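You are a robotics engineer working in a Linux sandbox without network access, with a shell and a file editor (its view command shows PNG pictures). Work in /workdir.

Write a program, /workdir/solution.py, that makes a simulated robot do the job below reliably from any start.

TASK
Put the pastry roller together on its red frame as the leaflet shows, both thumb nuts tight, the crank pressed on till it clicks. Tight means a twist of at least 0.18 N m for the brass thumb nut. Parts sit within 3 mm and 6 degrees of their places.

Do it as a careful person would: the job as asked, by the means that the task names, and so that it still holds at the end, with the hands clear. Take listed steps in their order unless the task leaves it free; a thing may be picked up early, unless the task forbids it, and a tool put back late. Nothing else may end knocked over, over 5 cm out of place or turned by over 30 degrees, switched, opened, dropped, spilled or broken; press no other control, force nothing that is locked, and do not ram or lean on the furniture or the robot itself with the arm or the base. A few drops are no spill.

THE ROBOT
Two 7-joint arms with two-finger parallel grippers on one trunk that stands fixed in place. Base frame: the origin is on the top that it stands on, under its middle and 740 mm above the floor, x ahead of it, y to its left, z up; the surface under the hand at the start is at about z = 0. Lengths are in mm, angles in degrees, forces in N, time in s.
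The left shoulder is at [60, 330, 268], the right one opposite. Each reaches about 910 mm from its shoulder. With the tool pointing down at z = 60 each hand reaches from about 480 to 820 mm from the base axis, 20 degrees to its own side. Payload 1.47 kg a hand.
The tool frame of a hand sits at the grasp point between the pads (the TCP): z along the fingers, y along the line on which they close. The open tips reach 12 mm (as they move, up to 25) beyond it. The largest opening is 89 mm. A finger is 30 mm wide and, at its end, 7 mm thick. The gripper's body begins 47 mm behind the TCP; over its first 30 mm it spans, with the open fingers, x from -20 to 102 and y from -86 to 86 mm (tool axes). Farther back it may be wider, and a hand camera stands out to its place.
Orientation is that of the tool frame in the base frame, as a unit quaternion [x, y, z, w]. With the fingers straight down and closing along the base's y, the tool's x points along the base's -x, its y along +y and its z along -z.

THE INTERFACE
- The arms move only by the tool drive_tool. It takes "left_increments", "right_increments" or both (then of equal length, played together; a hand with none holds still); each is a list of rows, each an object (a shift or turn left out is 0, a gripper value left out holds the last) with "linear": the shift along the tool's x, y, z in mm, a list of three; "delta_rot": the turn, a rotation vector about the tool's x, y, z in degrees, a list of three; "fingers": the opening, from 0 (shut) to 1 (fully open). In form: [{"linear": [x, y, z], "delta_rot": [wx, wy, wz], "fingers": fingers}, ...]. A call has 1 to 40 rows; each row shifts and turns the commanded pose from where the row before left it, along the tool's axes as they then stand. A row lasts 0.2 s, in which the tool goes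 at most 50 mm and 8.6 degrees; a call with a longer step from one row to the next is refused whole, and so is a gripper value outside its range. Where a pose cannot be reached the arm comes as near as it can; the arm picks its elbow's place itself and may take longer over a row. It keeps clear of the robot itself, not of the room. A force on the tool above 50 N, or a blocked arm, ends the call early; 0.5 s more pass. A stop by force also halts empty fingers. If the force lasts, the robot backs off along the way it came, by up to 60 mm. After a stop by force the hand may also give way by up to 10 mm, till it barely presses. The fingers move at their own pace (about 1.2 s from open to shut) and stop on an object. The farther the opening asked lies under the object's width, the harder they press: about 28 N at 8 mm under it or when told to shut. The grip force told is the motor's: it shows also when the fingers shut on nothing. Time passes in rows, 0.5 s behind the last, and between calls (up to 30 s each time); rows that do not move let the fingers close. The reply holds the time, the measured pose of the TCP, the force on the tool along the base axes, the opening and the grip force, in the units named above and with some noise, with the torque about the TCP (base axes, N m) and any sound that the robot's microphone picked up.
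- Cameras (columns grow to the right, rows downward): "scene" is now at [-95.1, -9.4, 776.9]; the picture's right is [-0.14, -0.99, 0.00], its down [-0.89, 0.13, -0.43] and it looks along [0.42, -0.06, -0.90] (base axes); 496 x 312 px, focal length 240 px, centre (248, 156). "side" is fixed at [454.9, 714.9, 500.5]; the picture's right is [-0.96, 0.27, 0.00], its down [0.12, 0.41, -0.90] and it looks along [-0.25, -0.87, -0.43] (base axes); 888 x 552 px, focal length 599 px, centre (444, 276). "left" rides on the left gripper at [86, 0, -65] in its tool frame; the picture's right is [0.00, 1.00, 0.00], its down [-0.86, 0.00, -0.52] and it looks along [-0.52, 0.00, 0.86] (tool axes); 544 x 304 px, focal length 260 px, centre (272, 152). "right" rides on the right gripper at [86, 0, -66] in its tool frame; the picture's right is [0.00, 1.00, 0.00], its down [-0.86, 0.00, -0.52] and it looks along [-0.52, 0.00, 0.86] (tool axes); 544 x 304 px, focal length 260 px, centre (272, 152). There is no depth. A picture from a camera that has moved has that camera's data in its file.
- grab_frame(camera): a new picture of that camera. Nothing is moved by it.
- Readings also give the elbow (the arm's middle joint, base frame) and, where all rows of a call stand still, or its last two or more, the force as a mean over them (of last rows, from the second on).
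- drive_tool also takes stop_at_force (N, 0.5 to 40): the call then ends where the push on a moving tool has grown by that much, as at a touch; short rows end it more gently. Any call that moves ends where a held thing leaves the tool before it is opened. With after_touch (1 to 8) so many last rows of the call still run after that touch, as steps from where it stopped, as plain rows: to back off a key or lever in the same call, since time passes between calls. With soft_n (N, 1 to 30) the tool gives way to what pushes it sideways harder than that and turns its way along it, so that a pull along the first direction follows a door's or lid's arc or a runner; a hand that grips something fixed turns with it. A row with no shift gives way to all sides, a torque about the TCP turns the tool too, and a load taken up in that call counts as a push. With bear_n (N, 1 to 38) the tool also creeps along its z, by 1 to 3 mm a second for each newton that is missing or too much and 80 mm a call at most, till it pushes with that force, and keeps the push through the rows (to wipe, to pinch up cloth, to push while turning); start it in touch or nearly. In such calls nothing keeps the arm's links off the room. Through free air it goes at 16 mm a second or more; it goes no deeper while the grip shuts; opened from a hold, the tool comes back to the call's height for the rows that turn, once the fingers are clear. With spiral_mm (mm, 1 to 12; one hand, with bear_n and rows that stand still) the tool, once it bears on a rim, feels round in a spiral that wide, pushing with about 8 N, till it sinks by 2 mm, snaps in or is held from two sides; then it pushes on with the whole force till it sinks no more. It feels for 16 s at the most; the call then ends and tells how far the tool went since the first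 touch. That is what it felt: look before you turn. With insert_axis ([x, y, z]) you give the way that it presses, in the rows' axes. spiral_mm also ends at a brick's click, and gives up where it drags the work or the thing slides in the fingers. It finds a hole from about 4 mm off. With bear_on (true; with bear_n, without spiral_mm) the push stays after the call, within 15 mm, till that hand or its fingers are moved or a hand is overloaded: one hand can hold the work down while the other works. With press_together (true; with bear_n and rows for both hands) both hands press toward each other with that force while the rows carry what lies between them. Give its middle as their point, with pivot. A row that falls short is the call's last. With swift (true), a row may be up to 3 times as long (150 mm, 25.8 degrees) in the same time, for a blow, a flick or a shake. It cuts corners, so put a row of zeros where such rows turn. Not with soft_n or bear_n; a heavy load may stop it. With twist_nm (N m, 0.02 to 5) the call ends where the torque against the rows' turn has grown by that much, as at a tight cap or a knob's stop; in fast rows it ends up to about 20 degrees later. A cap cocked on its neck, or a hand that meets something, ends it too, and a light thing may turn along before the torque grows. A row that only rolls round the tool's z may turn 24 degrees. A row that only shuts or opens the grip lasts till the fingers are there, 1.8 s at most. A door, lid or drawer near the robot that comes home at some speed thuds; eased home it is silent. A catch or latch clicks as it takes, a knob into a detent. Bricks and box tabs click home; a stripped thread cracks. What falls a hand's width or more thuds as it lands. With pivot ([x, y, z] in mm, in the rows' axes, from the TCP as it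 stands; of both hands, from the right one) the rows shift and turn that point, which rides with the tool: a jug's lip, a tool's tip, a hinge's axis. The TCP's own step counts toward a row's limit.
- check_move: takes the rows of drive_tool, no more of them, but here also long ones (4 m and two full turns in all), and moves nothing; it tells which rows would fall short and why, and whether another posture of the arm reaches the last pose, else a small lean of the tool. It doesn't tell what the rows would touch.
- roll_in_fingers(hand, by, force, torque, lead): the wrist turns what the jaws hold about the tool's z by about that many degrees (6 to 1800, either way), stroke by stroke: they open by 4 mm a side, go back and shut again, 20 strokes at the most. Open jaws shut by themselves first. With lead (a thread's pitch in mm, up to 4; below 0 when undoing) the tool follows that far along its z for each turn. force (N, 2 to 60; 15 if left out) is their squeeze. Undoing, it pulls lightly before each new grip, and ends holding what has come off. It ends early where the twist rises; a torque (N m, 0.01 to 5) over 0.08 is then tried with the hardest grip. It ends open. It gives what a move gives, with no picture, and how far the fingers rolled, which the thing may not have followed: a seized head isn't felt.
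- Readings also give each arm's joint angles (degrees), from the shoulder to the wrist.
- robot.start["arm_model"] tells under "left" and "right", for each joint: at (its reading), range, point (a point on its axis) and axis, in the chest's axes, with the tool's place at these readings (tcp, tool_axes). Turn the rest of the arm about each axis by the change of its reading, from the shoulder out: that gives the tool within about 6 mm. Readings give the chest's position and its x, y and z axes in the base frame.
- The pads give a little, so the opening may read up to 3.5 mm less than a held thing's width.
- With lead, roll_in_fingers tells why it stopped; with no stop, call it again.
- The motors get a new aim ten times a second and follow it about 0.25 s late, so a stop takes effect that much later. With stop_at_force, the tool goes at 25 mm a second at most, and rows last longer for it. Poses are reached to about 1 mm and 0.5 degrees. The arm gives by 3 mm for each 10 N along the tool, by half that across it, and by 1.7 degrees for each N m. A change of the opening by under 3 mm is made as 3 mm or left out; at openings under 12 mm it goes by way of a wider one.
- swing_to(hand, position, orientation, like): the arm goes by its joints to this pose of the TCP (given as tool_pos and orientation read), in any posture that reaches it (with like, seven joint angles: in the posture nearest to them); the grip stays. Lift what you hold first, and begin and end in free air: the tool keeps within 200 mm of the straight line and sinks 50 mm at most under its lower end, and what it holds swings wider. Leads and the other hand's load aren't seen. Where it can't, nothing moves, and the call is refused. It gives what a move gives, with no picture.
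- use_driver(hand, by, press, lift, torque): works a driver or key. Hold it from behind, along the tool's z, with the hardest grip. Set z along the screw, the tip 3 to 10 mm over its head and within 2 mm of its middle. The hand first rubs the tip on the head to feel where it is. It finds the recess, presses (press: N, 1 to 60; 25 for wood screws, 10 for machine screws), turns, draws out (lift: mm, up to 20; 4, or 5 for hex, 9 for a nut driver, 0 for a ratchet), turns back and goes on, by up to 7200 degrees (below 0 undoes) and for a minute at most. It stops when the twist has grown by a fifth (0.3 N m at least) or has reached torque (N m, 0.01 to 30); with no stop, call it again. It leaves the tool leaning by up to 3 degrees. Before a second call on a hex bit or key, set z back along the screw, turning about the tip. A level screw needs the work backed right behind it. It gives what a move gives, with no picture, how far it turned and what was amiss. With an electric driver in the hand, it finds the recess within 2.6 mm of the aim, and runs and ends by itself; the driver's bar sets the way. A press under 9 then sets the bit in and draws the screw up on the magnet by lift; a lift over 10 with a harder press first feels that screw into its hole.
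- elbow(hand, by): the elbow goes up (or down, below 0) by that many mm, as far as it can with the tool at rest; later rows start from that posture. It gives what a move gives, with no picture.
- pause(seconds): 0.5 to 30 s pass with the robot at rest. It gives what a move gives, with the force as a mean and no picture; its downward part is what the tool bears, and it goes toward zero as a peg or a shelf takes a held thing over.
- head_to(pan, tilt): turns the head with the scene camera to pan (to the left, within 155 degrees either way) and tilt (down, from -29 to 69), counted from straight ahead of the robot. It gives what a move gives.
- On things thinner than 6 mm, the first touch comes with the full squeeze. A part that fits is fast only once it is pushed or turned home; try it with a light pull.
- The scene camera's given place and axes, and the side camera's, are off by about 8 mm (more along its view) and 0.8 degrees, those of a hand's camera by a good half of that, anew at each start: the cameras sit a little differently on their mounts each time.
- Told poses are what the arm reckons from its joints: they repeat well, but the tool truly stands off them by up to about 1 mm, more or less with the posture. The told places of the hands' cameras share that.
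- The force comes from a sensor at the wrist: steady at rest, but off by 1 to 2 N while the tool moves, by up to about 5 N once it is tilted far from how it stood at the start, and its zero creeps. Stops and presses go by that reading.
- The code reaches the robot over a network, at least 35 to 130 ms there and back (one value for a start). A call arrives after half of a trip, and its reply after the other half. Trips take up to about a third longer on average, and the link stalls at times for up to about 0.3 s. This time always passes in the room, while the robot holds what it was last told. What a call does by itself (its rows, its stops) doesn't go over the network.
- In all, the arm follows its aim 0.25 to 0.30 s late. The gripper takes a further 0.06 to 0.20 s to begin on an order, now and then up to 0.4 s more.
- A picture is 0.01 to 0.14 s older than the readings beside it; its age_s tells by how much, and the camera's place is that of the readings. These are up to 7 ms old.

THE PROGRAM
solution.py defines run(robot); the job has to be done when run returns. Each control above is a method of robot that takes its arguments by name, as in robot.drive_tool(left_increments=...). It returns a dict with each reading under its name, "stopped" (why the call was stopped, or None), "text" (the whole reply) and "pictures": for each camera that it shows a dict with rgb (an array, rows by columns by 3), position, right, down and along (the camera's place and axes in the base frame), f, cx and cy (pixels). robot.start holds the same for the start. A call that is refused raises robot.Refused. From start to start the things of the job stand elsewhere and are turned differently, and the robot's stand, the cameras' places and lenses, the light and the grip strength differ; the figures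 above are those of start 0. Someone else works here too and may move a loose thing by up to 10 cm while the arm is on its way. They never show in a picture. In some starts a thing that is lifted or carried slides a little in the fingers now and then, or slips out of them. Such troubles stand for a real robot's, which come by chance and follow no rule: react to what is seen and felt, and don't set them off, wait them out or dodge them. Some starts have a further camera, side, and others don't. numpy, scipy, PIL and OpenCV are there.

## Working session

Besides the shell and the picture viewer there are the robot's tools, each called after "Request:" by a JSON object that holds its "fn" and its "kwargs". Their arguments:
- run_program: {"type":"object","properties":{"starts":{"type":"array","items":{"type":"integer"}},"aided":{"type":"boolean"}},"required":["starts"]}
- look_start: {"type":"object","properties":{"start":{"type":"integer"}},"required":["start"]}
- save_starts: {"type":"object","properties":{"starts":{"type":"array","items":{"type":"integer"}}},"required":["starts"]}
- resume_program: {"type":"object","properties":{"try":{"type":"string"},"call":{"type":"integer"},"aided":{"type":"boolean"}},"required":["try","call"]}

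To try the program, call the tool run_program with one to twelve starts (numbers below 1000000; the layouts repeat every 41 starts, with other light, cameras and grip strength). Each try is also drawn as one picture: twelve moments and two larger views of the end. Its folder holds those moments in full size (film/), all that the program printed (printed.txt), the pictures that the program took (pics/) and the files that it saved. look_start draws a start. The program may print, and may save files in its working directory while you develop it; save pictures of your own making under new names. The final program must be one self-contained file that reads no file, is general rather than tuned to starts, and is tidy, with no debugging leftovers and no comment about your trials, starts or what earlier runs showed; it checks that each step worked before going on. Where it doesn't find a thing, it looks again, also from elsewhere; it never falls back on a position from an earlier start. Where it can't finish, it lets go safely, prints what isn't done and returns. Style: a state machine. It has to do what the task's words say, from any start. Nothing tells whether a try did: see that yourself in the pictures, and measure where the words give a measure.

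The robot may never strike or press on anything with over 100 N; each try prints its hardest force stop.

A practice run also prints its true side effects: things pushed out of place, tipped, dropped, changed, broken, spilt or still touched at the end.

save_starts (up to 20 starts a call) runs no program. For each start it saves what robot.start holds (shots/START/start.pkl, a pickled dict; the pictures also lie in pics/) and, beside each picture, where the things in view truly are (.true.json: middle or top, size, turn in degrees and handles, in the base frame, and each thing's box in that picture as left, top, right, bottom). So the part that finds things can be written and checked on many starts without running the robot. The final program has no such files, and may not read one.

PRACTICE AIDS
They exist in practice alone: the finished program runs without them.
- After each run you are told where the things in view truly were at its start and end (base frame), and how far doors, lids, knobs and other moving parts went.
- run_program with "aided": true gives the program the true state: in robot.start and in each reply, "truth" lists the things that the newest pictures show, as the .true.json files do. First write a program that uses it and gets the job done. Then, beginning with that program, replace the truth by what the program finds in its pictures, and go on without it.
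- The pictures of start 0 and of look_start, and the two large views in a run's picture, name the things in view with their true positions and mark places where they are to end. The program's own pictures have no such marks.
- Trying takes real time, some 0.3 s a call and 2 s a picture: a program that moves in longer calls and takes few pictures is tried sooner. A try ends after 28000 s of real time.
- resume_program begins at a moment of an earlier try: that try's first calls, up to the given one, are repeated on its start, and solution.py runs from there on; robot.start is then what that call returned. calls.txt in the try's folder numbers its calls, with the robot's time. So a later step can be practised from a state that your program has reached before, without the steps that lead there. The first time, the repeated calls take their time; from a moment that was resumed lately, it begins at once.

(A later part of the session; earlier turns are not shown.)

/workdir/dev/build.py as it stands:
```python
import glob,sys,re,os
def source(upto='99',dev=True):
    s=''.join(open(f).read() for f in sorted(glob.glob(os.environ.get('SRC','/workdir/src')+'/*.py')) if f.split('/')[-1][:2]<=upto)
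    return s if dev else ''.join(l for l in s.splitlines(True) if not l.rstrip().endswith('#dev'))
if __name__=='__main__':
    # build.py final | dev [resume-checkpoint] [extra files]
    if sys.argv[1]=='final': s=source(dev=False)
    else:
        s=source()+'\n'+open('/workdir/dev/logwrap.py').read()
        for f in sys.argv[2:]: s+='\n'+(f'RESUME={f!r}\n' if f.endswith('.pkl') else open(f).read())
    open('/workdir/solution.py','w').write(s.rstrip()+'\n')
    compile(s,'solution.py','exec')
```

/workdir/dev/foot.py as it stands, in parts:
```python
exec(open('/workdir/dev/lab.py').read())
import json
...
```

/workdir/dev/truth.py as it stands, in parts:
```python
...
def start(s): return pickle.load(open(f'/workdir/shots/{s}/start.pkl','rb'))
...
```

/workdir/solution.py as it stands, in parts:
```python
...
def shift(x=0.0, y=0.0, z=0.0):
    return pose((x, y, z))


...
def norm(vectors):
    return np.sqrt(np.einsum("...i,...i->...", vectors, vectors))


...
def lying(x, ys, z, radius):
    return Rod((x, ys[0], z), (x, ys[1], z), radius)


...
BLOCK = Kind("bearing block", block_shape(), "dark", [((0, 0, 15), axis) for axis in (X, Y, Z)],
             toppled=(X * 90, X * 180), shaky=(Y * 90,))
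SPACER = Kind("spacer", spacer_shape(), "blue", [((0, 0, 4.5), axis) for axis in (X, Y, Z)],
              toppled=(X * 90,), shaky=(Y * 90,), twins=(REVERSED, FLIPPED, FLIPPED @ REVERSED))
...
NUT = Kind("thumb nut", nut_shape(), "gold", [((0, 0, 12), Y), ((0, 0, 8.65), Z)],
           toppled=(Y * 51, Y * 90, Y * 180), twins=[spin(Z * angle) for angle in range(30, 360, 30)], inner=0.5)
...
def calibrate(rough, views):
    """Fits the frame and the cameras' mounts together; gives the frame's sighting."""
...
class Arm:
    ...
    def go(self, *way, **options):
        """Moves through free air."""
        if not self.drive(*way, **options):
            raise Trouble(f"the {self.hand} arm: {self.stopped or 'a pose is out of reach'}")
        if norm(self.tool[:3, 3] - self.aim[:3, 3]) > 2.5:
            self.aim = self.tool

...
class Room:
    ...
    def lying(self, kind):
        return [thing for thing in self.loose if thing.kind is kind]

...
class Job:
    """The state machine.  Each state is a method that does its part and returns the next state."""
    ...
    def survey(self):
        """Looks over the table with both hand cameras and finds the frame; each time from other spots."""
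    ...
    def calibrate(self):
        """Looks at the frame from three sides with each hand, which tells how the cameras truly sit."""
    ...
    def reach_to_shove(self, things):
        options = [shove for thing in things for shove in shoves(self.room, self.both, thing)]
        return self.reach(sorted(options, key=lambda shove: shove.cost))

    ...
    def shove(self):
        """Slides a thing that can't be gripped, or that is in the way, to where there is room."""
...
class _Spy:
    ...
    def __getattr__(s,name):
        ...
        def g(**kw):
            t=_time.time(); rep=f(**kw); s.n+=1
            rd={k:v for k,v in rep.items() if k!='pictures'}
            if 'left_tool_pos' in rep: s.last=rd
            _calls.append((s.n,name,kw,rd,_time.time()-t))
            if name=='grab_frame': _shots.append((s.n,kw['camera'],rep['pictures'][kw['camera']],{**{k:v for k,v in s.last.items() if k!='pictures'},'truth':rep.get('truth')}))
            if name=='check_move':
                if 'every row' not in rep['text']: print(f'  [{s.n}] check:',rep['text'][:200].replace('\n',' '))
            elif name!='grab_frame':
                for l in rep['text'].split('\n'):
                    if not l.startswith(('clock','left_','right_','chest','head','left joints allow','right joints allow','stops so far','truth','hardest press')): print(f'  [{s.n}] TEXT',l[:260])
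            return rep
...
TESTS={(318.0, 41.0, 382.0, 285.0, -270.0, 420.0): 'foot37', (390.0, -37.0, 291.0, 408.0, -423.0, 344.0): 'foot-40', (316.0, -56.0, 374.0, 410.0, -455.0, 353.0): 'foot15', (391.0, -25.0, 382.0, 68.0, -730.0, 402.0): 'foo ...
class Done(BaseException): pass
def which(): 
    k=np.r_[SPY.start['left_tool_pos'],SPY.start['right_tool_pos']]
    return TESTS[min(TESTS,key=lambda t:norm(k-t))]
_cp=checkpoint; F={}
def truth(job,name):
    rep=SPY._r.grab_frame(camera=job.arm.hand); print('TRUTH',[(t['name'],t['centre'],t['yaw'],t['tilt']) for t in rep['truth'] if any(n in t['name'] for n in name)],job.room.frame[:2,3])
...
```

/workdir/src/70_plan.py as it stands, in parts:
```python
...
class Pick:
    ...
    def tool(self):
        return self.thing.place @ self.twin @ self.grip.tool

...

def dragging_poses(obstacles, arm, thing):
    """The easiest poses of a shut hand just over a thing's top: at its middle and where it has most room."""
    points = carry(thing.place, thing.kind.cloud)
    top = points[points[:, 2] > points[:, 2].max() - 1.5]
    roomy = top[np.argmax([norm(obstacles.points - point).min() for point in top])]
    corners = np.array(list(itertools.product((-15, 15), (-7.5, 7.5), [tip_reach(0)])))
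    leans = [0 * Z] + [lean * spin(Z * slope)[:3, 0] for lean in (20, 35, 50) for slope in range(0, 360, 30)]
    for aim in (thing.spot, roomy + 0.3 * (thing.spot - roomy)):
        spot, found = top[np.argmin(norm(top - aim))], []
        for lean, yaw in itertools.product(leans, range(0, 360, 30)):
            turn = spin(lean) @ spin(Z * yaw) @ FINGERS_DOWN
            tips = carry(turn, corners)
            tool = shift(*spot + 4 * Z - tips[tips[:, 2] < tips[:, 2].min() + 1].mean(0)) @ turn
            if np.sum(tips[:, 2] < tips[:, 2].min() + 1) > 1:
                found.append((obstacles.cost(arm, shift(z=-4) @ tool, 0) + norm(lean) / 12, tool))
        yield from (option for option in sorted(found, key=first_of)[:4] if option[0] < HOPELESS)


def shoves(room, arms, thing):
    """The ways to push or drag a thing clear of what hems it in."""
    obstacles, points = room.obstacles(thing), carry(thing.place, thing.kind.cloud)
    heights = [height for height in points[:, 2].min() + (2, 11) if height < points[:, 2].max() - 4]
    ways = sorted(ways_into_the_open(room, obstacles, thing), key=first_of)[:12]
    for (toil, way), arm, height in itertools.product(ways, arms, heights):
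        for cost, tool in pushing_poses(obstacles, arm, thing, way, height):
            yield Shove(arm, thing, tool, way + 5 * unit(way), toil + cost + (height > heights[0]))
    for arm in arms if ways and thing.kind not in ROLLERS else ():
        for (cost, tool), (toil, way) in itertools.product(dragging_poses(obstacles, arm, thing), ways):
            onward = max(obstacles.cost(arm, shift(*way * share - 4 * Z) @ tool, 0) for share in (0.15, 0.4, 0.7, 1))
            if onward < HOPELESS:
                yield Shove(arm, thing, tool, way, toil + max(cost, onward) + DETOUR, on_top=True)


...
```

Request:
{"fn": "run_program", "kwargs": {"starts": [16,22,18,3,25,7], "aided": true}}

```text
start 16: the program ran to its end; ended at 182 s after 117 calls; force stops 0; side effects: roller spacer0 is still touched; picture: runs/046_start16/film.png
truly, at the start (base frame, mm): bearing block middle [325.0, 241.0, 15.0], turned 5.0 degrees; bearing block middle [274.0, 177.0, 15.0], turned -108.0 degrees; roller spacer middle [463.0, 20.0, 5.0], turned -108.0 degrees; bearing block middle [133.0, 228.0, 15.0], turned 100.0 degrees; bearing block middle [208.0, -47.0, 15.0], turned -23.0 degrees; roller spacer middle [141.0, 182.0, 5.0], turned 108.0 degrees; wooden drive roller middle [360.0, -215.0, 18.0], turned -74.0 degrees; white top roller middle [348.0, -310.0, 18.0], turned -87.0 degrees; roller bridge middle [409.0, 108.0, 12.0], turned -178.0 degrees; feed chute middle [189.0, -337.0, 9.0], turned 75.0 degrees; brass thumb nut middle [431.0, 308.0, 9.0], turned -69.0 degrees; brass thumb nut middle [395.0, 227.0, 9.0], turned -76.0 degrees; roller crank middle [397.0, -392.0, 10.0], turned -5.0 degrees; pastry roller leaflet middle [618.0, -43.0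, 133.0], turned -90.0 degrees
truly, at the end (base frame, mm): bearing block middle [325.0, 241.0, 15.0], turned 5.0 degrees; bearing block middle [274.0, 177.0, 15.0], turned -108.0 degrees; roller spacer middle [182.0, 91.0, 57.0], turned 0.0 degrees; bearing block middle [133.0, 228.0, 15.0], turned 100.0 degrees; bearing block middle [208.0, -47.0, 15.0], turned -23.0 degrees; roller spacer middle [141.0, 182.0, 5.0], turned 108.0 degrees; wooden drive roller middle [360.0, -215.0, 18.0], turned -74.0 degrees; white top roller middle [348.0, -310.0, 18.0], turned -87.0 degrees; roller bridge middle [409.0, 108.0, 12.0], turned -178.0 degrees; feed chute middle [189.0, -337.0, 9.0], turned 75.0 degrees; brass thumb nut middle [431.0, 308.0, 9.0], turned -69.0 degrees; brass thumb nut middle [395.0, 227.0, 9.0], turned -76.0 degrees; roller crank middle [397.0, -392.0, 10.0], turned -5.0 degrees; orange stamp shell middle [280.0, 370.0, 17.0], turned -82.0 degrees; stamp spring middle [390.0, 612.0, 11.0], turned -90.0 degrees; stamp spring middle [390.0, 540.0, 11.0], turned -90.0 degrees
[116] t=182 == set_down (left spacer)
DONE
clock 181.9 real 342 cpu 11

start 22: the program ran to its end; ended at 231 s after 160 calls; force stops 0; side effects: roller spacer1 is still touched; picture: runs/046_start22/film.png
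truly, at the start (base frame, mm): bearing block middle [544.0, -18.0, 15.0], turned -148.0 degrees; bearing block middle [128.0, -204.0, 15.0], turned 144.0 degrees; roller spacer middle [193.0, 43.0, 5.0], turned 81.0 degrees; bearing block middle [203.0, -244.0, 15.0], turned -153.0 degrees; bearing block middle [279.0, 15.0, 15.0], turned -48.0 degrees; roller spacer middle [347.0, -100.0, 5.0], turned -180.0 degrees; wooden drive roller middle [347.0, -402.0, 18.0], turned -95.0 degrees; white top roller middle [381.0, -489.0, 18.0], turned -77.0 degrees; roller bridge middle [405.0, 26.0, 12.0], turned 65.0 degrees; feed chute middle [134.0, -555.0, 9.0], turned 141.0 degrees; brass thumb nut middle [390.0, -102.0, 9.0], turned -103.0 degrees; brass thumb nut middle [114.0, -73.0, 9.0], turned -28.0 degrees; roller crank middle [346.0, -583.0, 10.0], turned 0.0 degrees; yellow stamp shell middle [360.0, 170.0, 17.0], turned -90.0 degrees; pastry roller leaflet middle [601.0, -296.0, 133.0], turned -88.0 degrees; green stamp shell middle [440.0, 170.0, 17.0], turned -100.0 degrees
truly, at the end (base frame, mm): bearing block middle [544.0, -18.0, 15.0], turned -148.0 degrees; bearing block middle [128.0, -204.0, 15.0], turned 144.0 degrees; roller spacer middle [194.0, 41.0, 5.0], turned 81.0 degrees; bearing block middle [203.0, -244.0, 15.0], turned -153.0 degrees; bearing block middle [279.0, 15.0, 15.0], turned -48.0 degrees; roller spacer middle [199.0, -91.0, 57.0], turned -1.0 degrees; wooden drive roller middle [347.0, -402.0, 18.0], turned -95.0 degrees; white top roller middle [381.0, -489.0, 18.0], turned -77.0 degrees; roller bridge middle [405.0, 26.0, 12.0], turned 65.0 degrees; feed chute middle [134.0, -555.0, 9.0], turned 141.0 degrees; brass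 thumb nut middle [390.0, -102.0, 9.0], turned -103.0 degrees; brass thumb nut middle [114.0, -73.0, 9.0], turned -28.0 degrees; roller crank middle [346.0, -583.0, 10.0], turned 0.0 degrees; orange stamp shell middle [280.0, 170.0, 17.0], turned -82.0 degrees; yellow stamp shell middle [360.0, 170.0, 17.0], turned -90.0 degrees; pink tiffin tier middle [325.0, -760.0, 15.0], turned 0.0 degrees
[159] t=231 == set_down (left spacer)
DONE
clock 230.9 real 420 cpu 13

start 18: the program ran to its end; ended at 83 s after 62 calls; force stops 0; side effects: roller spacer1 is still touched; picture: runs/046_start18/film.png
truly, at the start (base frame, mm): bearing block middle [82.0, -95.0, 15.0], turned 120.0 degrees; bearing block middle [438.0, -91.0, 15.0], turned 37.0 degrees; roller spacer middle [202.0, -145.0, 5.0], turned 38.0 degrees; bearing block middle [167.0, 186.0, 15.0], turned 155.0 degrees; bearing block middle [265.0, 246.0, 15.0], turned 113.0 degrees; roller spacer middle [359.0, 292.0, 5.0], turned 3.0 degrees; wooden drive roller middle [356.0, -212.0, 18.0], turned -86.0 degrees; white top roller middle [361.0, -293.0, 18.0], turned -91.0 degrees; roller bridge middle [541.0, 221.0, 12.0], turned 156.0 degrees; feed chute middle [34.0, -233.0, 9.0], turned 175.0 degrees; brass thumb nut middle [183.0, 354.0, 9.0], turned -14.0 degrees; brass thumb nut middle [168.0, -26.0, 9.0], turned 22.0 degrees; roller crank middle [351.0, -382.0, 10.0], turned -6.0 degrees; pink tiffin tier middle [325.0, -560.0, 15.0], turned 0.0 degrees; pastry roller leaflet middle [607.0, -89.0, 133.0], turned -91.0 degrees; blue tiffin lid middle [325.0, -688.0, 14.0], turned 0.0 degrees
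truly, at the end (base frame, mm): bearing block middle [82.0, -95.0, 15.0], turned 120.0 degrees; bearing block middle [438.0, -91.0, 15.0], turned 37.0 degrees; roller spacer middle [202.0, -145.0, 5.0], turned 38.0 degrees; bearing block middle [167.0, 186.0, 15.0], turned 155.0 degrees; bearing block middle [265.0, 246.0, 15.0], turned 113.0 degrees; roller spacer middle [361.0, 292.0, 57.0], turned 3.0 degrees; wooden drive roller middle [356.0, -212.0, 18.0], turned -86.0 degrees; white top roller middle [361.0, -293.0, 18.0], turned -91.0 degrees; roller bridge middle [541.0, 221.0, 12.0], turned 156.0 degrees; feed chute middle [34.0, -233.0, 9.0], turned 175.0 degrees; brass thumb nut middle [183.0, 354.0, 9.0], turned -14.0 degrees; brass thumb nut middle [168.0, -26.0, 9.0], turned 22.0 degrees; roller crank middle [351.0, -382.0, 10.0], turned -6.0 degrees; yellow stamp shell middle [360.0, 370.0, 17.0], turned -90.0 degrees; green stamp shell middle [440.0, 370.0, 17.0], turned -100.0 degrees; orange stamp shell middle [280.0, 370.0, 17.0], turned -82.0 degrees
NO POSE
DONE
clock 83.1 real 155 cpu 5

start 3: the program ran to its end; ended at 138 s after 97 calls; force stops 0; side effects: roller spacer1 is still touched; picture: runs/046_start3/film.png
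truly, at the start (base frame, mm): bearing block middle [249.0, -205.0, 15.0], turned 116.0 degrees; bearing block middle [352.0, -115.0, 15.0], turned 89.0 degrees; roller spacer middle [188.0, -415.0, 5.0], turned 85.0 degrees; bearing block middle [219.0, -43.0, 15.0], turned 63.0 degrees; bearing block middle [433.0, -294.0, 15.0], turned -115.0 degrees; roller spacer middle [138.0, -249.0, 5.0], turned -178.0 degrees; wooden drive roller middle [335.0, -510.0, 18.0], turned -79.0 degrees; white top roller middle [407.0, -596.0, 18.0], turned -96.0 degrees; roller bridge middle [466.0, -176.0, 12.0], turned -90.0 degrees; feed chute middle [97.0, -622.0, 9.0], turned 54.0 degrees; brass thumb nut middle [561.0, -95.0, 9.0], turned 106.0 degrees; brass thumb nut middle [289.0, -148.0, 9.0], turned 26.0 degrees; roller crank middle [335.0, -693.0, 10.0], turned 2.0 degrees; yellow stamp shell middle [360.0, 70.0, 17.0], turned -90.0 degrees; green stamp shell middle [440.0, 70.0, 17.0], turned -100.0 degrees; orange stamp shell middle [280.0, 70.0, 17.0], turned -82.0 degrees
truly, at the end (base frame, mm): bearing block middle [249.0, -205.0, 15.0], turned 116.0 degrees; bearing block middle [352.0, -115.0, 15.0], turned 89.0 degrees; roller spacer middle [226.0, -359.0, 5.0], turned 78.0 degrees; bearing block middle [219.0, -43.0, 15.0], turned 63.0 degrees; bearing block middle [433.0, -294.0, 15.0], turned -115.0 degrees; roller spacer middle [180.0, -128.0, 57.0], turned 120.0 degrees; wooden drive roller middle [335.0, -510.0, 18.0], turned -79.0 degrees; white top roller middle [407.0, -596.0, 18.0], turned -96.0 degrees; roller bridge middle [466.0, -176.0, 12.0], turned -90.0 degrees; feed chute middle [97.0, -622.0, 9.0], turned 54.0 degrees; brass thumb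 nut middle [561.0, -95.0, 9.0], turned 106.0 degrees; brass thumb nut middle [289.0, -148.0, 9.0], turned 26.0 degrees; roller crank middle [335.0, -693.0, 10.0], turned 2.0 degrees; orange stamp shell middle [280.0, 70.0, 17.0], turned -82.0 degrees; yellow stamp shell middle [360.0, 70.0, 17.0], turned -90.0 degrees; stamp spring middle [390.0, 312.0, 11.0], turned -90.0 degrees
NO POSE
DONE
clock 138.3 real 256 cpu 11

start 25: the program ran to its end; ended at 98 s after 121 calls; force stops 0; side effects: roller spacer0 is still touched; picture: runs/046_start25/film.png
truly, at the start (base frame, mm): bearing block middle [179.0, -108.0, 15.0], turned -178.0 degrees; bearing block middle [313.0, 185.0, 15.0], turned -85.0 degrees; roller spacer middle [230.0, 145.0, 5.0], turned 30.0 degrees; bearing block middle [408.0, 92.0, 15.0], turned -129.0 degrees; bearing block middle [266.0, 283.0, 15.0], turned 68.0 degrees; roller spacer middle [162.0, 80.0, 5.0], turned -126.0 degrees; wooden drive roller middle [275.0, -183.0, 18.0], turned -94.0 degrees; white top roller middle [287.0, -251.0, 18.0], turned -95.0 degrees; roller bridge middle [456.0, 251.0, 12.0], turned -20.0 degrees; feed chute middle [91.0, -134.0, 9.0], turned -178.0 degrees; brass thumb nut middle [137.0, -2.0, 9.0], turned -114.0 degrees; brass thumb nut middle [130.0, 168.0, 9.0], turned -12.0 degrees; roller crank middle [404.0, -327.0, 10.0], turned -12.0 degrees; pastry roller leaflet middle [554.0, -56.0, 133.0], turned -89.0 degrees; pink tiffin tier middle [275.0, -510.0, 15.0], turned 0.0 degrees; tiffin carrier leaflet middle [519.0, -770.0, 133.0], turned -90.0 degrees
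truly, at the end (base frame, mm): bearing block middle [179.0, -108.0, 15.0], turned -178.0 degrees; bearing block middle [313.0, 185.0, 15.0], turned -85.0 degrees; roller spacer middle [230.0, 144.0, 56.0], turned 30.0 degrees; bearing block middle [408.0, 92.0, 15.0], turned -129.0 degrees; bearing block middle [266.0, 283.0, 15.0], turned 68.0 degrees; roller spacer middle [162.0, 80.0, 5.0], turned -126.0 degrees; wooden drive roller middle [275.0, -183.0, 18.0], turned -94.0 degrees; white top roller middle [287.0, -251.0, 18.0], turned -95.0 degrees; roller bridge middle [456.0, 251.0, 12.0], turned -20.0 degrees; feed chute middle [91.0, -134.0, 9.0], turned -178.0 degrees; brass thumb nut middle [137.0, -2.0, 9.0], turned -114.0 degrees; brass thumb nut middle [130.0, 168.0, 9.0], turned -12.0 degrees; roller crank middle [404.0, -327.0, 10.0], turned -12.0 degrees; orange stamp shell middle [230.0, 420.0, 17.0], turned -82.0 degrees; yellow stamp shell middle [310.0, 420.0, 17.0], turned -90.0 degrees; green stamp shell middle [390.0, 420.0, 17.0], turned -100.0 degrees
NO POSE
DONE
clock 80.3 real 344 cpu 21

start 7: the program ran to its end; ended at 112 s after 78 calls; force stops 0; side effects: roller spacer0 is still touched; picture: runs/046_start7/film.png
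truly, at the start (base frame, mm): bearing block middle [308.0, 179.0, 15.0], turned -6.0 degrees; bearing block middle [153.0, 188.0, 15.0], turned -179.0 degrees; roller spacer middle [433.0, -147.0, 5.0], turned 161.0 degrees; bearing block middle [213.0, -82.0, 15.0], turned -178.0 degrees; bearing block middle [417.0, -39.0, 15.0], turned 40.0 degrees; roller spacer middle [543.0, 197.0, 5.0], turned 173.0 degrees; wooden drive roller middle [392.0, -234.0, 18.0], turned -96.0 degrees; white top roller middle [399.0, -302.0, 18.0], turned -86.0 degrees; roller bridge middle [463.0, 150.0, 12.0], turned 92.0 degrees; feed chute middle [119.0, -170.0, 9.0], turned -79.0 degrees; brass thumb nut middle [335.0, 72.0, 9.0], turned -174.0 degrees; brass thumb nut middle [421.0, 19.0, 9.0], turned -114.0 degrees; roller crank middle [491.0, -388.0, 10.0], turned -18.0 degrees; pastry roller leaflet middle [624.0, -74.0, 133.0], turned -91.0 degrees; pink tiffin tier middle [325.0, -560.0, 15.0], turned 0.0 degrees; blue tiffin lid middle [325.0, -688.0, 14.0], turned 0.0 degrees
truly, at the end (base frame, mm): bearing block middle [308.0, 179.0, 15.0], turned -6.0 degrees; bearing block middle [153.0, 188.0, 15.0], turned -179.0 degrees; roller spacer middle [433.0, -147.0, 56.0], turned 161.0 degrees; bearing block middle [213.0, -82.0, 15.0], turned -178.0 degrees; bearing block middle [417.0, -39.0, 15.0], turned 40.0 degrees; roller spacer middle [499.0, 168.0, 5.0], turned 171.0 degrees; wooden drive roller middle [392.0, -234.0, 18.0], turned -96.0 degrees; white top roller middle [399.0, -302.0, 18.0], turned -86.0 degrees; roller bridge middle [463.0, 150.0, 12.0], turned 92.0 degrees; feed chute middle [119.0, -170.0, 9.0], turned -79.0 degrees; brass thumb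 nut middle [335.0, 72.0, 9.0], turned -174.0 degrees; brass thumb nut middle [421.0, 19.0, 9.0], turned -114.0 degrees; roller crank middle [491.0, -388.0, 10.0], turned -18.0 degrees; pastry roller leaflet middle [624.0, -74.0, 133.0], turned -91.0 degrees; stamp spring middle [390.0, 540.0, 11.0], turned -90.0 degrees; green stamp plunger middle [280.0, 710.0, 34.0], turned -78.0 degrees
NO POSE
DONE
clock 111.6 real 199 cpu 8
```

```bash
cd /workdir; for n in 16 22 18 3 25 7; do echo "=== $n"; sed -n '/== offer/,$p' runs/046_start$n/out.txt | grep -vE "sighting|travel|review|TEXT stopped in row .*force on the tool changed|check:|confirm|stray|== find|== choose|far as the arm can: row 1$|at grasp|aside|gripped" | cut -c1-170 | head -24; done
```

```text
=== 16
[57] t=82 == offer (left spacer)
TRUTH [('roller spacer', [59.0, 43.0, 5.0], 37.0, 0), ('roller spacer', [141.0, 182.0, 5.0], 108.0, 0)] [340.24 -60.23]
  [81] try left spacer False right 26.47 [59.91 43.11  4.5 ] [-0.48 -0.38 -0.79] 73.5 
[83] t=142 == approach (left spacer)
[88] t=148 == grasp (left spacer)
  [94] load 54.7 [0.88 0.88] [ 0.48 -0.57 -0.06] [ 0.48 -0.57 -0.06]
[94] t=153 == set_down (left spacer)
  [97] load 54.7 [0.87 0.87] [ 0.13 -0.18  0.61] [ 0.13 -0.18  0.61]
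  [99] set down [1.36 1.34 0.31] [ 0.  -0.5  0.9]
  [102] try left spacer True right 2.87 [180.   90.    4.5] [-0. -0. -1.] 32 
[105] t=171 == approach (left spacer)
[110] t=177 == grasp (left spacer)
  [116] load 14.1 [0.88 0.88] [-1.23  1.41 -0.85] [-1.23  1.41 -0.85]
[116] t=182 == offer (left spacer)
GOT IT BACK
[116] t=182 == set_down (left spacer)
DONE
clock 181.9 real 342 cpu 11
=== 22
[61] t=81 == offer (left spacer)
TRUTH [('roller spacer', [193.0, 43.0, 5.0], 81.0, 0), ('roller spacer', [56.0, -47.0, 5.0], -39.0, 0)] [ 340.14 -259.91]
  [78] try left spacer False left 24.27 [ 55.8  -47.35   4.5 ] [-0.47  0.39 -0.79] 73.5 
[86] t=135 == approach (left spacer)
[91] t=140 == grasp (left spacer)
  [97] load 54.8 [0.89 0.89] [ 0.35 -0.63 -0.91] [ 0.35 -0.63 -0.91]
[97] t=146 == set_down (left spacer)
  [100] load 54.8 [0.94 0.94] [-0.07  0.33  0.86] [-0.07  0.33  0.86]
  [102] set down [ 0.67 -0.07 -0.56] [ 0.4 -0.1  0.9]
  [105] try left spacer True left 0.94 [180.   70.    4.5] [-0. -0. -1.] 32 
[109] t=166 == approach (left spacer)
left spacer: the fingers met something on the way down
[114] t=171 == recover (left spacer)
  [123] try left spacer False left 13.18 [181.44  69.31   4.5 ] [-0.25  0.43 -0.87] 73.5 
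[126] t=192 == approach (left spacer)
[131] t=198 == grasp (left spacer)
  [137] load 54.8 [0.86 0.86] [-1.13  1.17  0.03] [-1.13  1.17  0.03]
[137] t=203 == set_down (left spacer)
  [140] load 54.8 [0.89 0.89] [-1.08  1.12  0.22] [-1.08  1.12  0.22]
  [142] set down [-0.79 -1.03 -0.01] [ 0.1 -0.1  0.9]
  [145] try left spacer True left 1.53 [200.  -90.    4.5] [ 0.  0. -1.] 32 
[148] t=220 == approach (left spacer)
[153] t=226 == grasp (left spacer)
  [159] load 14.0 [0.86 0.86] [-0.74  0.88 -0.5 ] [-0.74  0.88 -0.5 ]
=== 18
[62] t=83 == offer (left spacer)
NO POSE
DONE
clock 83.1 real 155 cpu 5
=== 3
[97] t=138 == offer (left spacer)
NO POSE
DONE
clock 138.3 real 256 cpu 11
=== 25
[61] t=80 == offer (left spacer)
NO POSE
DONE
clock 80.3 real 344 cpu 21
=== 7
[78] t=112 == offer (left spacer)
NO POSE
DONE
clock 111.6 real 199 cpu 8
```

```bash
cd /workdir; python3 - <<'E'
exec(open('/workdir/dev/lab.py').read())
T={16:(35,True),18:(35,False),25:(50,True),7:(50,False)}
m={tuple(np.round(start(n)['left_tool_pos']).tolist()+np.round(start(n)['right_tool_pos']).tolist()):t for n,t in T.items()}
s=open('/workdir/src/70_plan.py').read(); f=s[s.index('def dragging_poses'):s.index('def shoves')]
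f=f.replace("[0 * Z] + [lean","[lean").replace("(20, 35, 50)","which()[:1]").replace("+ 1) > 1:","+ 1) > 1 and (abs(turn[2,0])>0.1)==which()[1]:").replace("for aim in (thing.spot, ","for aim in (").replace("roomy)):","roomy),):")
open('/workdir/dev/x_drag.py','w').write('TESTS='+repr(m)+'''
def which(): 
    k=np.r_[SPY.start['left_tool_pos'],SPY.start['right_tool_pos']]
    return TESTS[min(TESTS,key=lambda t:norm(k-t))]
'''+f+'''
def pushing_poses(*a): return []
def main(robot):
    job=Job(robot); print('TEST',which()); job.survey(); job.calibrate()
    for thing,key in [(t,'spacer') for t in job.room.lying(SPACER)]+[(job.room.lying(NUT)[0],'nut'),(job.room.lying(BLOCK)[0],'block')]:
        if _time.time()-_t0>300: break
        if job.reach_to_shove([thing]):
            p=job.pick; was=thing.spot; job.shove(); job.arm.go(shift(z=60)@job.arm.aim)
            rep=SPY._r.grab_frame(camera=job.arm.hand)
            print('DRAG',key,'from',was[:2].round(),'way',p.way[:2].round(),'z',p.tool[:3,2],'now',[(t['centre'],t['tilt']) for t in rep['truth'] if key in t['name'] and norm(t['centre']-was)<120])
''')
E
python3 dev/build.py dev dev/x_drag.py; tail -32 solution.py | head -20
```

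```text
TESTS={(318.0, 41.0, 382.0, 285.0, -270.0, 420.0): (35, True), (316.0, -56.0, 374.0, 410.0, -455.0, 353.0): (35, False), (392.0, -1.0, 390.0, 436.0, -456.0, 382.0): (50, True), (463.0, 6.0, 316.0, 419.0, -459.0, 379.0): (50, False)}
def which(): 
    k=np.r_[SPY.start['left_tool_pos'],SPY.start['right_tool_pos']]
    return TESTS[min(TESTS,key=lambda t:norm(k-t))]
def dragging_poses(obstacles, arm, thing):
    """The easiest poses of a shut hand just over a thing's top: at its middle and where it has most room."""
    points = carry(thing.place, thing.kind.cloud)
    top = points[points[:, 2] > points[:, 2].max() - 1.5]
    roomy = top[np.argmax([norm(obstacles.points - point).min() for point in top])]
    corners = np.array(list(itertools.product((-15, 15), (-7.5, 7.5), [tip_reach(0)])))
    leans = [lean * spin(Z * slope)[:3, 0] for lean in which()[:1] for slope in range(0, 360, 30)]
    for aim in (roomy + 0.3 * (thing.spot - roomy),):
        spot, found = top[np.argmin(norm(top - aim))], []
        for lean, yaw in itertools.product(leans, range(0, 360, 30)):
            turn = spin(lean) @ spin(Z * yaw) @ FINGERS_DOWN
            tips = carry(turn, corners)
            tool = shift(*spot + 4 * Z - tips[tips[:, 2] < tips[:, 2].min() + 1].mean(0)) @ turn
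            if np.sum(tips[:, 2] < tips[:, 2].min() + 1) > 1 and (abs(turn[2,0])>0.1)==which()[1]:
                found.append((obstacles.cost(arm, shift(z=-4) @ tool, 0) + norm(lean) / 12, tool))
        yield from (option for option in sorted(found, key=first_of)[:4] if option[0] < HOPELESS)
```

Request:
{"fn": "run_program", "kwargs": {"starts": [16,18,25,7], "aided": true}}

```text
start 16: the program ran to its end; ended at 143 s after 68 calls; force stops 0; side effects: none; picture: runs/047_start16/film.png
truly, at the start (base frame, mm): bearing block middle [325.0, 241.0, 15.0], turned 5.0 degrees; bearing block middle [274.0, 177.0, 15.0], turned -108.0 degrees; roller spacer middle [463.0, 20.0, 5.0], turned -108.0 degrees; bearing block middle [133.0, 228.0, 15.0], turned 100.0 degrees; bearing block middle [208.0, -47.0, 15.0], turned -23.0 degrees; roller spacer middle [141.0, 182.0, 5.0], turned 108.0 degrees; wooden drive roller middle [360.0, -215.0, 18.0], turned -74.0 degrees; white top roller middle [348.0, -310.0, 18.0], turned -87.0 degrees; roller bridge middle [409.0, 108.0, 12.0], turned -178.0 degrees; feed chute middle [189.0, -337.0, 9.0], turned 75.0 degrees; brass thumb nut middle [431.0, 308.0, 9.0], turned -69.0 degrees; brass thumb nut middle [395.0, 227.0, 9.0], turned -76.0 degrees; roller crank middle [397.0, -392.0, 10.0], turned -5.0 degrees; pastry roller leaflet middle [618.0, -43.0, 133.0], turned -90.0 degrees
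truly, at the end (base frame, mm): bearing block middle [325.0, 241.0, 15.0], turned 5.0 degrees; bearing block middle [274.0, 177.0, 15.0], turned -108.0 degrees; roller spacer middle [460.0, 14.0, 5.0], turned -108.0 degrees; bearing block middle [133.0, 228.0, 15.0], turned 100.0 degrees; bearing block middle [208.0, -47.0, 15.0], turned -23.0 degrees; roller spacer middle [142.0, 181.0, 5.0], turned 108.0 degrees; wooden drive roller middle [360.0, -215.0, 18.0], turned -74.0 degrees; white top roller middle [348.0, -310.0, 18.0], turned -87.0 degrees; roller bridge middle [409.0, 108.0, 12.0], turned -178.0 degrees; feed chute middle [189.0, -337.0, 9.0], turned 75.0 degrees; brass thumb nut middle [431.0, 308.0, 9.0], turned -69.0 degrees; brass thumb nut middle [395.0, 227.0, 9.0], turned -76.0 degrees; roller crank middle [397.0, -392.0, 10.0], turned -5.0 degrees; blue tiffin lid middle [325.0, -688.0, 14.0], turned 0.0 degrees; orange stamp shell middle [280.0, 370.0, 17.0], turned -82.0 degrees; pink tiffin tier middle [325.0, -560.0, 15.0], turned 0.0 degrees
  [62] TEXT stopped in row 4 (left hand): the force on the tool changed by as much as was asked; the commanded pose now lies on the row's line, as far along as the tool got
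DRAG spacer from [140. 181.] way [ 30. -52.] z [-0.28  0.5  -0.82] now [([142.0, 181.0, 5.0], 0)]
clock 142.9 real 321 cpu 51

start 18: the program ran to its end; ended at 138 s after 72 calls; force stops 1, the hardest at 50 N; side effects: none; picture: runs/047_start18/film.png
truly, at the start (base frame, mm): bearing block middle [82.0, -95.0, 15.0], turned 120.0 degrees; bearing block middle [438.0, -91.0, 15.0], turned 37.0 degrees; roller spacer middle [202.0, -145.0, 5.0], turned 38.0 degrees; bearing block middle [167.0, 186.0, 15.0], turned 155.0 degrees; bearing block middle [265.0, 246.0, 15.0], turned 113.0 degrees; roller spacer middle [359.0, 292.0, 5.0], turned 3.0 degrees; wooden drive roller middle [356.0, -212.0, 18.0], turned -86.0 degrees; white top roller middle [361.0, -293.0, 18.0], turned -91.0 degrees; roller bridge middle [541.0, 221.0, 12.0], turned 156.0 degrees; feed chute middle [34.0, -233.0, 9.0], turned 175.0 degrees; brass thumb nut middle [183.0, 354.0, 9.0], turned -14.0 degrees; brass thumb nut middle [168.0, -26.0, 9.0], turned 22.0 degrees; roller crank middle [351.0, -382.0, 10.0], turned -6.0 degrees; pink tiffin tier middle [325.0, -560.0, 15.0], turned 0.0 degrees; pastry roller leaflet middle [607.0, -89.0, 133.0], turned -91.0 degrees; blue tiffin lid middle [325.0, -688.0, 14.0], turned 0.0 degrees
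truly, at the end (base frame, mm): bearing block middle [82.0, -95.0, 15.0], turned 120.0 degrees; bearing block middle [438.0, -91.0, 15.0], turned 37.0 degrees; roller spacer middle [207.0, -125.0, 5.0], turned 38.0 degrees; bearing block middle [167.0, 186.0, 15.0], turned 155.0 degrees; bearing block middle [265.0, 246.0, 15.0], turned 113.0 degrees; roller spacer middle [362.0, 292.0, 5.0], turned 3.0 degrees; wooden drive roller middle [356.0, -212.0, 18.0], turned -86.0 degrees; white top roller middle [361.0, -293.0, 18.0], turned -91.0 degrees; roller bridge middle [541.0, 221.0, 12.0], turned 156.0 degrees; feed chute middle [34.0, -233.0, 9.0], turned 175.0 degrees; brass thumb nut middle [183.0, 354.0, 9.0], turned -14.0 degrees; brass thumb nut middle [168.0, -26.0, 9.0], turned 22.0 degrees; roller crank middle [351.0, -382.0, 10.0], turned -6.0 degrees; stamp spring middle [390.0, 612.0, 11.0], turned -90.0 degrees; stamp spring middle [390.0, 540.0, 11.0], turned -90.0 degrees; green stamp plunger middle [280.0, 710.0, 34.0], turned -78.0 degrees
 [67] TEXT stopped in row 12 (right hand): the force on the tool passed its limit at 50 N (the readings are from after the stop); the commanded pose is now the measured one
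DRAG spacer from [ 203. -146.] way [10. 39.] z [-0.29  0.5  -0.82] now [([207.0, -125.0, 5.0], 0)]
clock 138.0 real 311 cpu 50

start 25: the program ran to its end; ended at 147 s after 74 calls; force stops 0; side effects: none; picture: runs/047_start25/film.png
truly, at the start (base frame, mm): bearing block middle [179.0, -108.0, 15.0], turned -178.0 degrees; bearing block middle [313.0, 185.0, 15.0], turned -85.0 degrees; roller spacer middle [230.0, 145.0, 5.0], turned 30.0 degrees; bearing block middle [408.0, 92.0, 15.0], turned -129.0 degrees; bearing block middle [266.0, 283.0, 15.0], turned 68.0 degrees; roller spacer middle [162.0, 80.0, 5.0], turned -126.0 degrees; wooden drive roller middle [275.0, -183.0, 18.0], turned -94.0 degrees; white top roller middle [287.0, -251.0, 18.0], turned -95.0 degrees; roller bridge middle [456.0, 251.0, 12.0], turned -20.0 degrees; feed chute middle [91.0, -134.0, 9.0], turned -178.0 degrees; brass thumb nut middle [137.0, -2.0, 9.0], turned -114.0 degrees; brass thumb nut middle [130.0, 168.0, 9.0], turned -12.0 degrees; roller crank middle [404.0, -327.0, 10.0], turned -12.0 degrees; pastry roller leaflet middle [554.0, -56.0, 133.0], turned -89.0 degrees; pink tiffin tier middle [275.0, -510.0, 15.0], turned 0.0 degrees; tiffin carrier leaflet middle [519.0, -770.0, 133.0], turned -90.0 degrees
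truly, at the end (base frame, mm): bearing block middle [179.0, -108.0, 15.0], turned -178.0 degrees; bearing block middle [313.0, 185.0, 15.0], turned -85.0 degrees; roller spacer middle [237.0, 177.0, 5.0], turned 30.0 degrees; bearing block middle [408.0, 92.0, 15.0], turned -129.0 degrees; bearing block middle [266.0, 283.0, 15.0], turned 68.0 degrees; roller spacer middle [207.0, 123.0, 5.0], turned -129.0 degrees; wooden drive roller middle [275.0, -183.0, 18.0], turned -94.0 degrees; white top roller middle [287.0, -251.0, 18.0], turned -95.0 degrees; roller bridge middle [456.0, 251.0, 12.0], turned -20.0 degrees; feed chute middle [91.0, -134.0, 9.0], turned -178.0 degrees; brass thumb nut middle [137.0, -2.0, 9.0], turned -114.0 degrees; brass thumb nut middle [130.0, 168.0, 9.0], turned -12.0 degrees; roller crank middle [404.0, -327.0, 10.0], turned -12.0 degrees; orange stamp shell middle [230.0, 420.0, 17.0], turned -82.0 degrees; yellow stamp shell middle [310.0, 420.0, 17.0], turned -90.0 degrees; tiffin carrier leaflet middle [519.0, -770.0, 133.0], turned -90.0 degrees
  [68] TEXT stopped in row 4 (left hand): the force on the tool changed by as much as was asked; the commanded pose now lies on the row's line, as far along as the tool got
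DRAG spacer from [162.  79.] way [64. 64.] z [-0.38 -0.66 -0.64] now [([207.0, 123.0, 5.0], 0)]
clock 146.7 real 344 cpu 56

start 7: the program ran to its end; ended at 140 s after 70 calls; force stops 0; side effects: none; picture: runs/047_start7/film.png
truly, at the start (base frame, mm): bearing block middle [308.0, 179.0, 15.0], turned -6.0 degrees; bearing block middle [153.0, 188.0, 15.0], turned -179.0 degrees; roller spacer middle [433.0, -147.0, 5.0], turned 161.0 degrees; bearing block middle [213.0, -82.0, 15.0], turned -178.0 degrees; bearing block middle [417.0, -39.0, 15.0], turned 40.0 degrees; roller spacer middle [543.0, 197.0, 5.0], turned 173.0 degrees; wooden drive roller middle [392.0, -234.0, 18.0], turned -96.0 degrees; white top roller middle [399.0, -302.0, 18.0], turned -86.0 degrees; roller bridge middle [463.0, 150.0, 12.0], turned 92.0 degrees; feed chute middle [119.0, -170.0, 9.0], turned -79.0 degrees; brass thumb nut middle [335.0, 72.0, 9.0], turned -174.0 degrees; brass thumb nut middle [421.0, 19.0, 9.0], turned -114.0 degrees; roller crank middle [491.0, -388.0, 10.0], turned -18.0 degrees; pastry roller leaflet middle [624.0, -74.0, 133.0], turned -91.0 degrees; pink tiffin tier middle [325.0, -560.0, 15.0], turned 0.0 degrees; blue tiffin lid middle [325.0, -688.0, 14.0], turned 0.0 degrees
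truly, at the end (base frame, mm): bearing block middle [308.0, 179.0, 15.0], turned -6.0 degrees; bearing block middle [153.0, 188.0, 15.0], turned -179.0 degrees; roller spacer middle [441.0, -111.0, 5.0], turned 161.0 degrees; bearing block middle [213.0, -82.0, 15.0], turned -178.0 degrees; bearing block middle [417.0, -39.0, 15.0], turned 40.0 degrees; roller spacer middle [532.0, 238.0, 5.0], turned 173.0 degrees; wooden drive roller middle [392.0, -234.0, 18.0], turned -96.0 degrees; white top roller middle [399.0, -302.0, 18.0], turned -86.0 degrees; roller bridge middle [463.0, 150.0, 12.0], turned 92.0 degrees; feed chute middle [119.0, -170.0, 9.0], turned -79.0 degrees; brass thumb nut middle [335.0, 72.0, 9.0], turned -174.0 degrees; brass thumb nut middle [421.0, 19.0, 9.0], turned -114.0 degrees; roller crank middle [491.0, -388.0, 10.0], turned -18.0 degrees; green stamp shell middle [440.0, 370.0, 17.0], turned -100.0 degrees; yellow stamp button middle [450.0, 468.0, 10.0], turned -90.0 degrees; yellow stamp shell middle [360.0, 370.0, 17.0], turned -90.0 degrees
  [64] TEXT stopped in row 6 (left hand): the force on the tool changed by as much as was asked; the commanded pose now lies on the row's line, as far along as the tool got
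DRAG spacer from [544. 197.] way [-21.  77.] z [ 0.39 -0.66 -0.64] now [([532.0, 238.0, 5.0], 0)]
clock 140.1 real 326 cpu 47
```

```bash
cd /workdir; for n in 16 18 25 7; do grep -E "^TEST|^DRAG|Error|Trouble" runs/047_start$n/out.txt | cut -c1-200; done
```

```text
TEST (35, True)
DRAG spacer from [463.  20.] way [-20. -35.] z [ 0.02  0.57 -0.82] now [([460.0, 14.0, 5.0], 0)]
DRAG spacer from [140. 181.] way [ 30. -52.] z [-0.28  0.5  -0.82] now [([142.0, 181.0, 5.0], 0)]
TEST (35, False)
DRAG spacer from [359. 292.] way [40.  0.] z [-0.57  0.   -0.82] now [([362.0, 292.0, 5.0], 0)]
DRAG spacer from [ 203. -146.] way [10. 39.] z [-0.29  0.5  -0.82] now [([207.0, -125.0, 5.0], 0)]
TEST (50, True)
DRAG spacer from [231. 144.] way [10. 39.] z [-0.77  0.   -0.64] now [([237.0, 177.0, 5.0], 0), ([162.0, 80.0, 5.0], 0)]
DRAG spacer from [162.  79.] way [64. 64.] z [-0.38 -0.66 -0.64] now [([207.0, 123.0, 5.0], 0)]
TEST (50, False)
DRAG spacer from [ 433. -146.] way [10. 39.] z [-0.39  0.66 -0.64] now [([441.0, -111.0, 5.0], 0)]
DRAG spacer from [544. 197.] way [-21.  77.] z [ 0.39 -0.66 -0.64] now [([532.0, 238.0, 5.0], 0)]
```

```bash
cd /workdir && grep -n "bear" src/*.py | head -30 && grep -n "def shove" -A75 src/80_job.py
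```

```text
src/30_things.py:154:BLOCK = Kind("bearing block", block_shape(), "dark", [((0, 0, 15), axis) for axis in (X, Y, Z)],
src/45_find.py:86:    """A thing fitted to views from a guess, and how well they bear it out.
src/50_arm.py:159:    def bear(self, *way, along, force, **options):
src/50_arm.py:161:        self.drive(*way, bear_n=force, insert_axis=(along @ self.aim[:3, :3]).tolist(), **options)
src/70_plan.py:191:    """A level shift of a thing by shut fingers, which push it from behind or bear on its top."""
src/80_job.py:387:            arm.bear(*[arm.aim] * 6, shift(*shove.way) @ arm.aim, along=-Z, force=4, stride=6)
src/80_job.py:533:        self.arm.bear(along=-self.target[:3, :3] @ self.step.back, force=force, rest=8, **options)
373:    def shove(self):
374-        """Slides a thing that can't be gripped, or that is in the way, to where there is room."""
375-        arm, shove = self.arm, self.pick
376-        self.failed_picks.append(shove)
377-        if not isinstance(shove.thing, Stray):
378-            sighting = self.confirm(shove.thing, [self.look()])
379-            if sighting.fit.seen > 0.5 and sighting.merit < 0.3 and sighting.likeness < 0.45:
380-                self.forget(shove.thing)
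381-                return self.choose
382-        self.room.loose.remove(shove.thing)
383-        self.lose(shove.thing.spot + shove.way / 2)
384-        free = arm.drive(shove.tool, stride=5, stop_at_force=6)
385-        if free and shove.on_top:
386-            arm.drive(shift(z=-12) @ shove.tool, stride=2, stop_at_force=3)
387-            arm.bear(*[arm.aim] * 6, shift(*shove.way) @ arm.aim, along=-Z, force=4, stride=6)
388-            arm.go(shift(z=8) @ arm.aim)
389-        elif free:
390-            arm.drive(shift(*shove.way) @ shove.tool, stride=5, stop_at_force=10)
391-            arm.go(shift(*-5 * unit(shove.way)) @ arm.aim)
392-        arm.go(arm.aim @ shift(z=-60), stride=12)
393-        return self.choose
394-
395-    def approach(self):
396-        """Makes sure that the part still lies there, and comes down round it."""
397-        arm, pick, thing = self.arm, self.pick, self.pick.thing
398-        above, views = arm.aim, [self.look()]
399-        sighting = self.confirm(thing, views)
400-        there = sighting.merit > 0.5 - 0.07 * self.vain_searches or sighting.likeness > 0.55
401-        if there:
402-            if not arm.drive(pick.tool @ shift(z=-40), rest=2):
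403-                self.fail_pick("the hand can't get near it")
404-            sighting = self.confirm(thing, views + [self.look()])
405-            there = sighting.merit > 0.3 or sighting.likeness > 0.55
406-        if not there:
407-            self.forget(thing)
408-            self.failed_picks.append(pick)
409-            arm.go(above)
410-            return self.choose
411-        if not (arm.step_to(pick.tool @ shift(z=-8), stride=5, stop_at_force=8)
412-                and arm.step_to(pick.tool, stride=3, stop_at_force=8)):
413-            self.fail_pick("the fingers met something on the way down")
414-        log("at grasp", (inverse(pick.tool) @ arm.tool)[:3, 3], arm.force)  #dev
415-        return self.grasp
416-
417-    def fail_pick(self, reason):
418-        self.failed_picks.append(self.pick)
419-        self.last_seen = self.pick.thing.spot * (1, 1, 0)
420-        raise Trouble(reason)
421-
422-    def shut(self):
423-        """Shuts the fingers on the part."""
424-        self.arm.grip(0)
425-        self.arm.drive(rest=2)
426-        if not self.arm.holds(self.pick.grip.width) or self.arm.opening > self.pick.grip.width + 3:
427-            self.fail_pick("the fingers did not close on it")
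428-
429-    def grasp(self):
430-        """Shuts the fingers, measures how the part lies in them and lifts it."""
431-        arm, pick, kind = self.arm, self.pick, self.step.kind
432-        self.shut()
433-        lay, pinched = pick.thing.place @ pick.twin, arm.tool @ inverse(pick.grip.tool)
434-        expected = flat(*pinched[:2, 3], lay[2, 3], turn_of(pinched @ inverse(lay))[2]) @ pose(turn=lay[:3, :3])
435-        fit = Fit(kind.shape, expected, [self.look()], (1.5, 1.5, 0.1, 0, 0, 0.7), reaches=(5, 3, 1.5, 1.5))
436-        log("gripped", arm.opening, arm.force, fit.moved, np.array([fit.support, fit.detail, fit.seen]))  #dev
437-        self.hold = inverse(arm.tool) @ fit.place
438-        self.room.loose.remove(pick.thing)
439-        self.mistaken = []
440-        aside = way_out(self.room.obstacles(), kind, fit.place, arm.tool, pick.grip.width)
441-        log("aside", aside)  #dev
442-        arm.go(shift(z=7) @ arm.aim, shift(*aside + 7 * Z) @ arm.aim, stride=7)
443-        arm.go(shift(z=45) @ arm.aim, stride=20, rest=1)
444-        self.check_load()
445-        return self.offer if pick.direct and not self.is_askew() else self.set_down
446-
447-    def set_down(self):
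448-        """Puts the part on a free spot of the table."""
```

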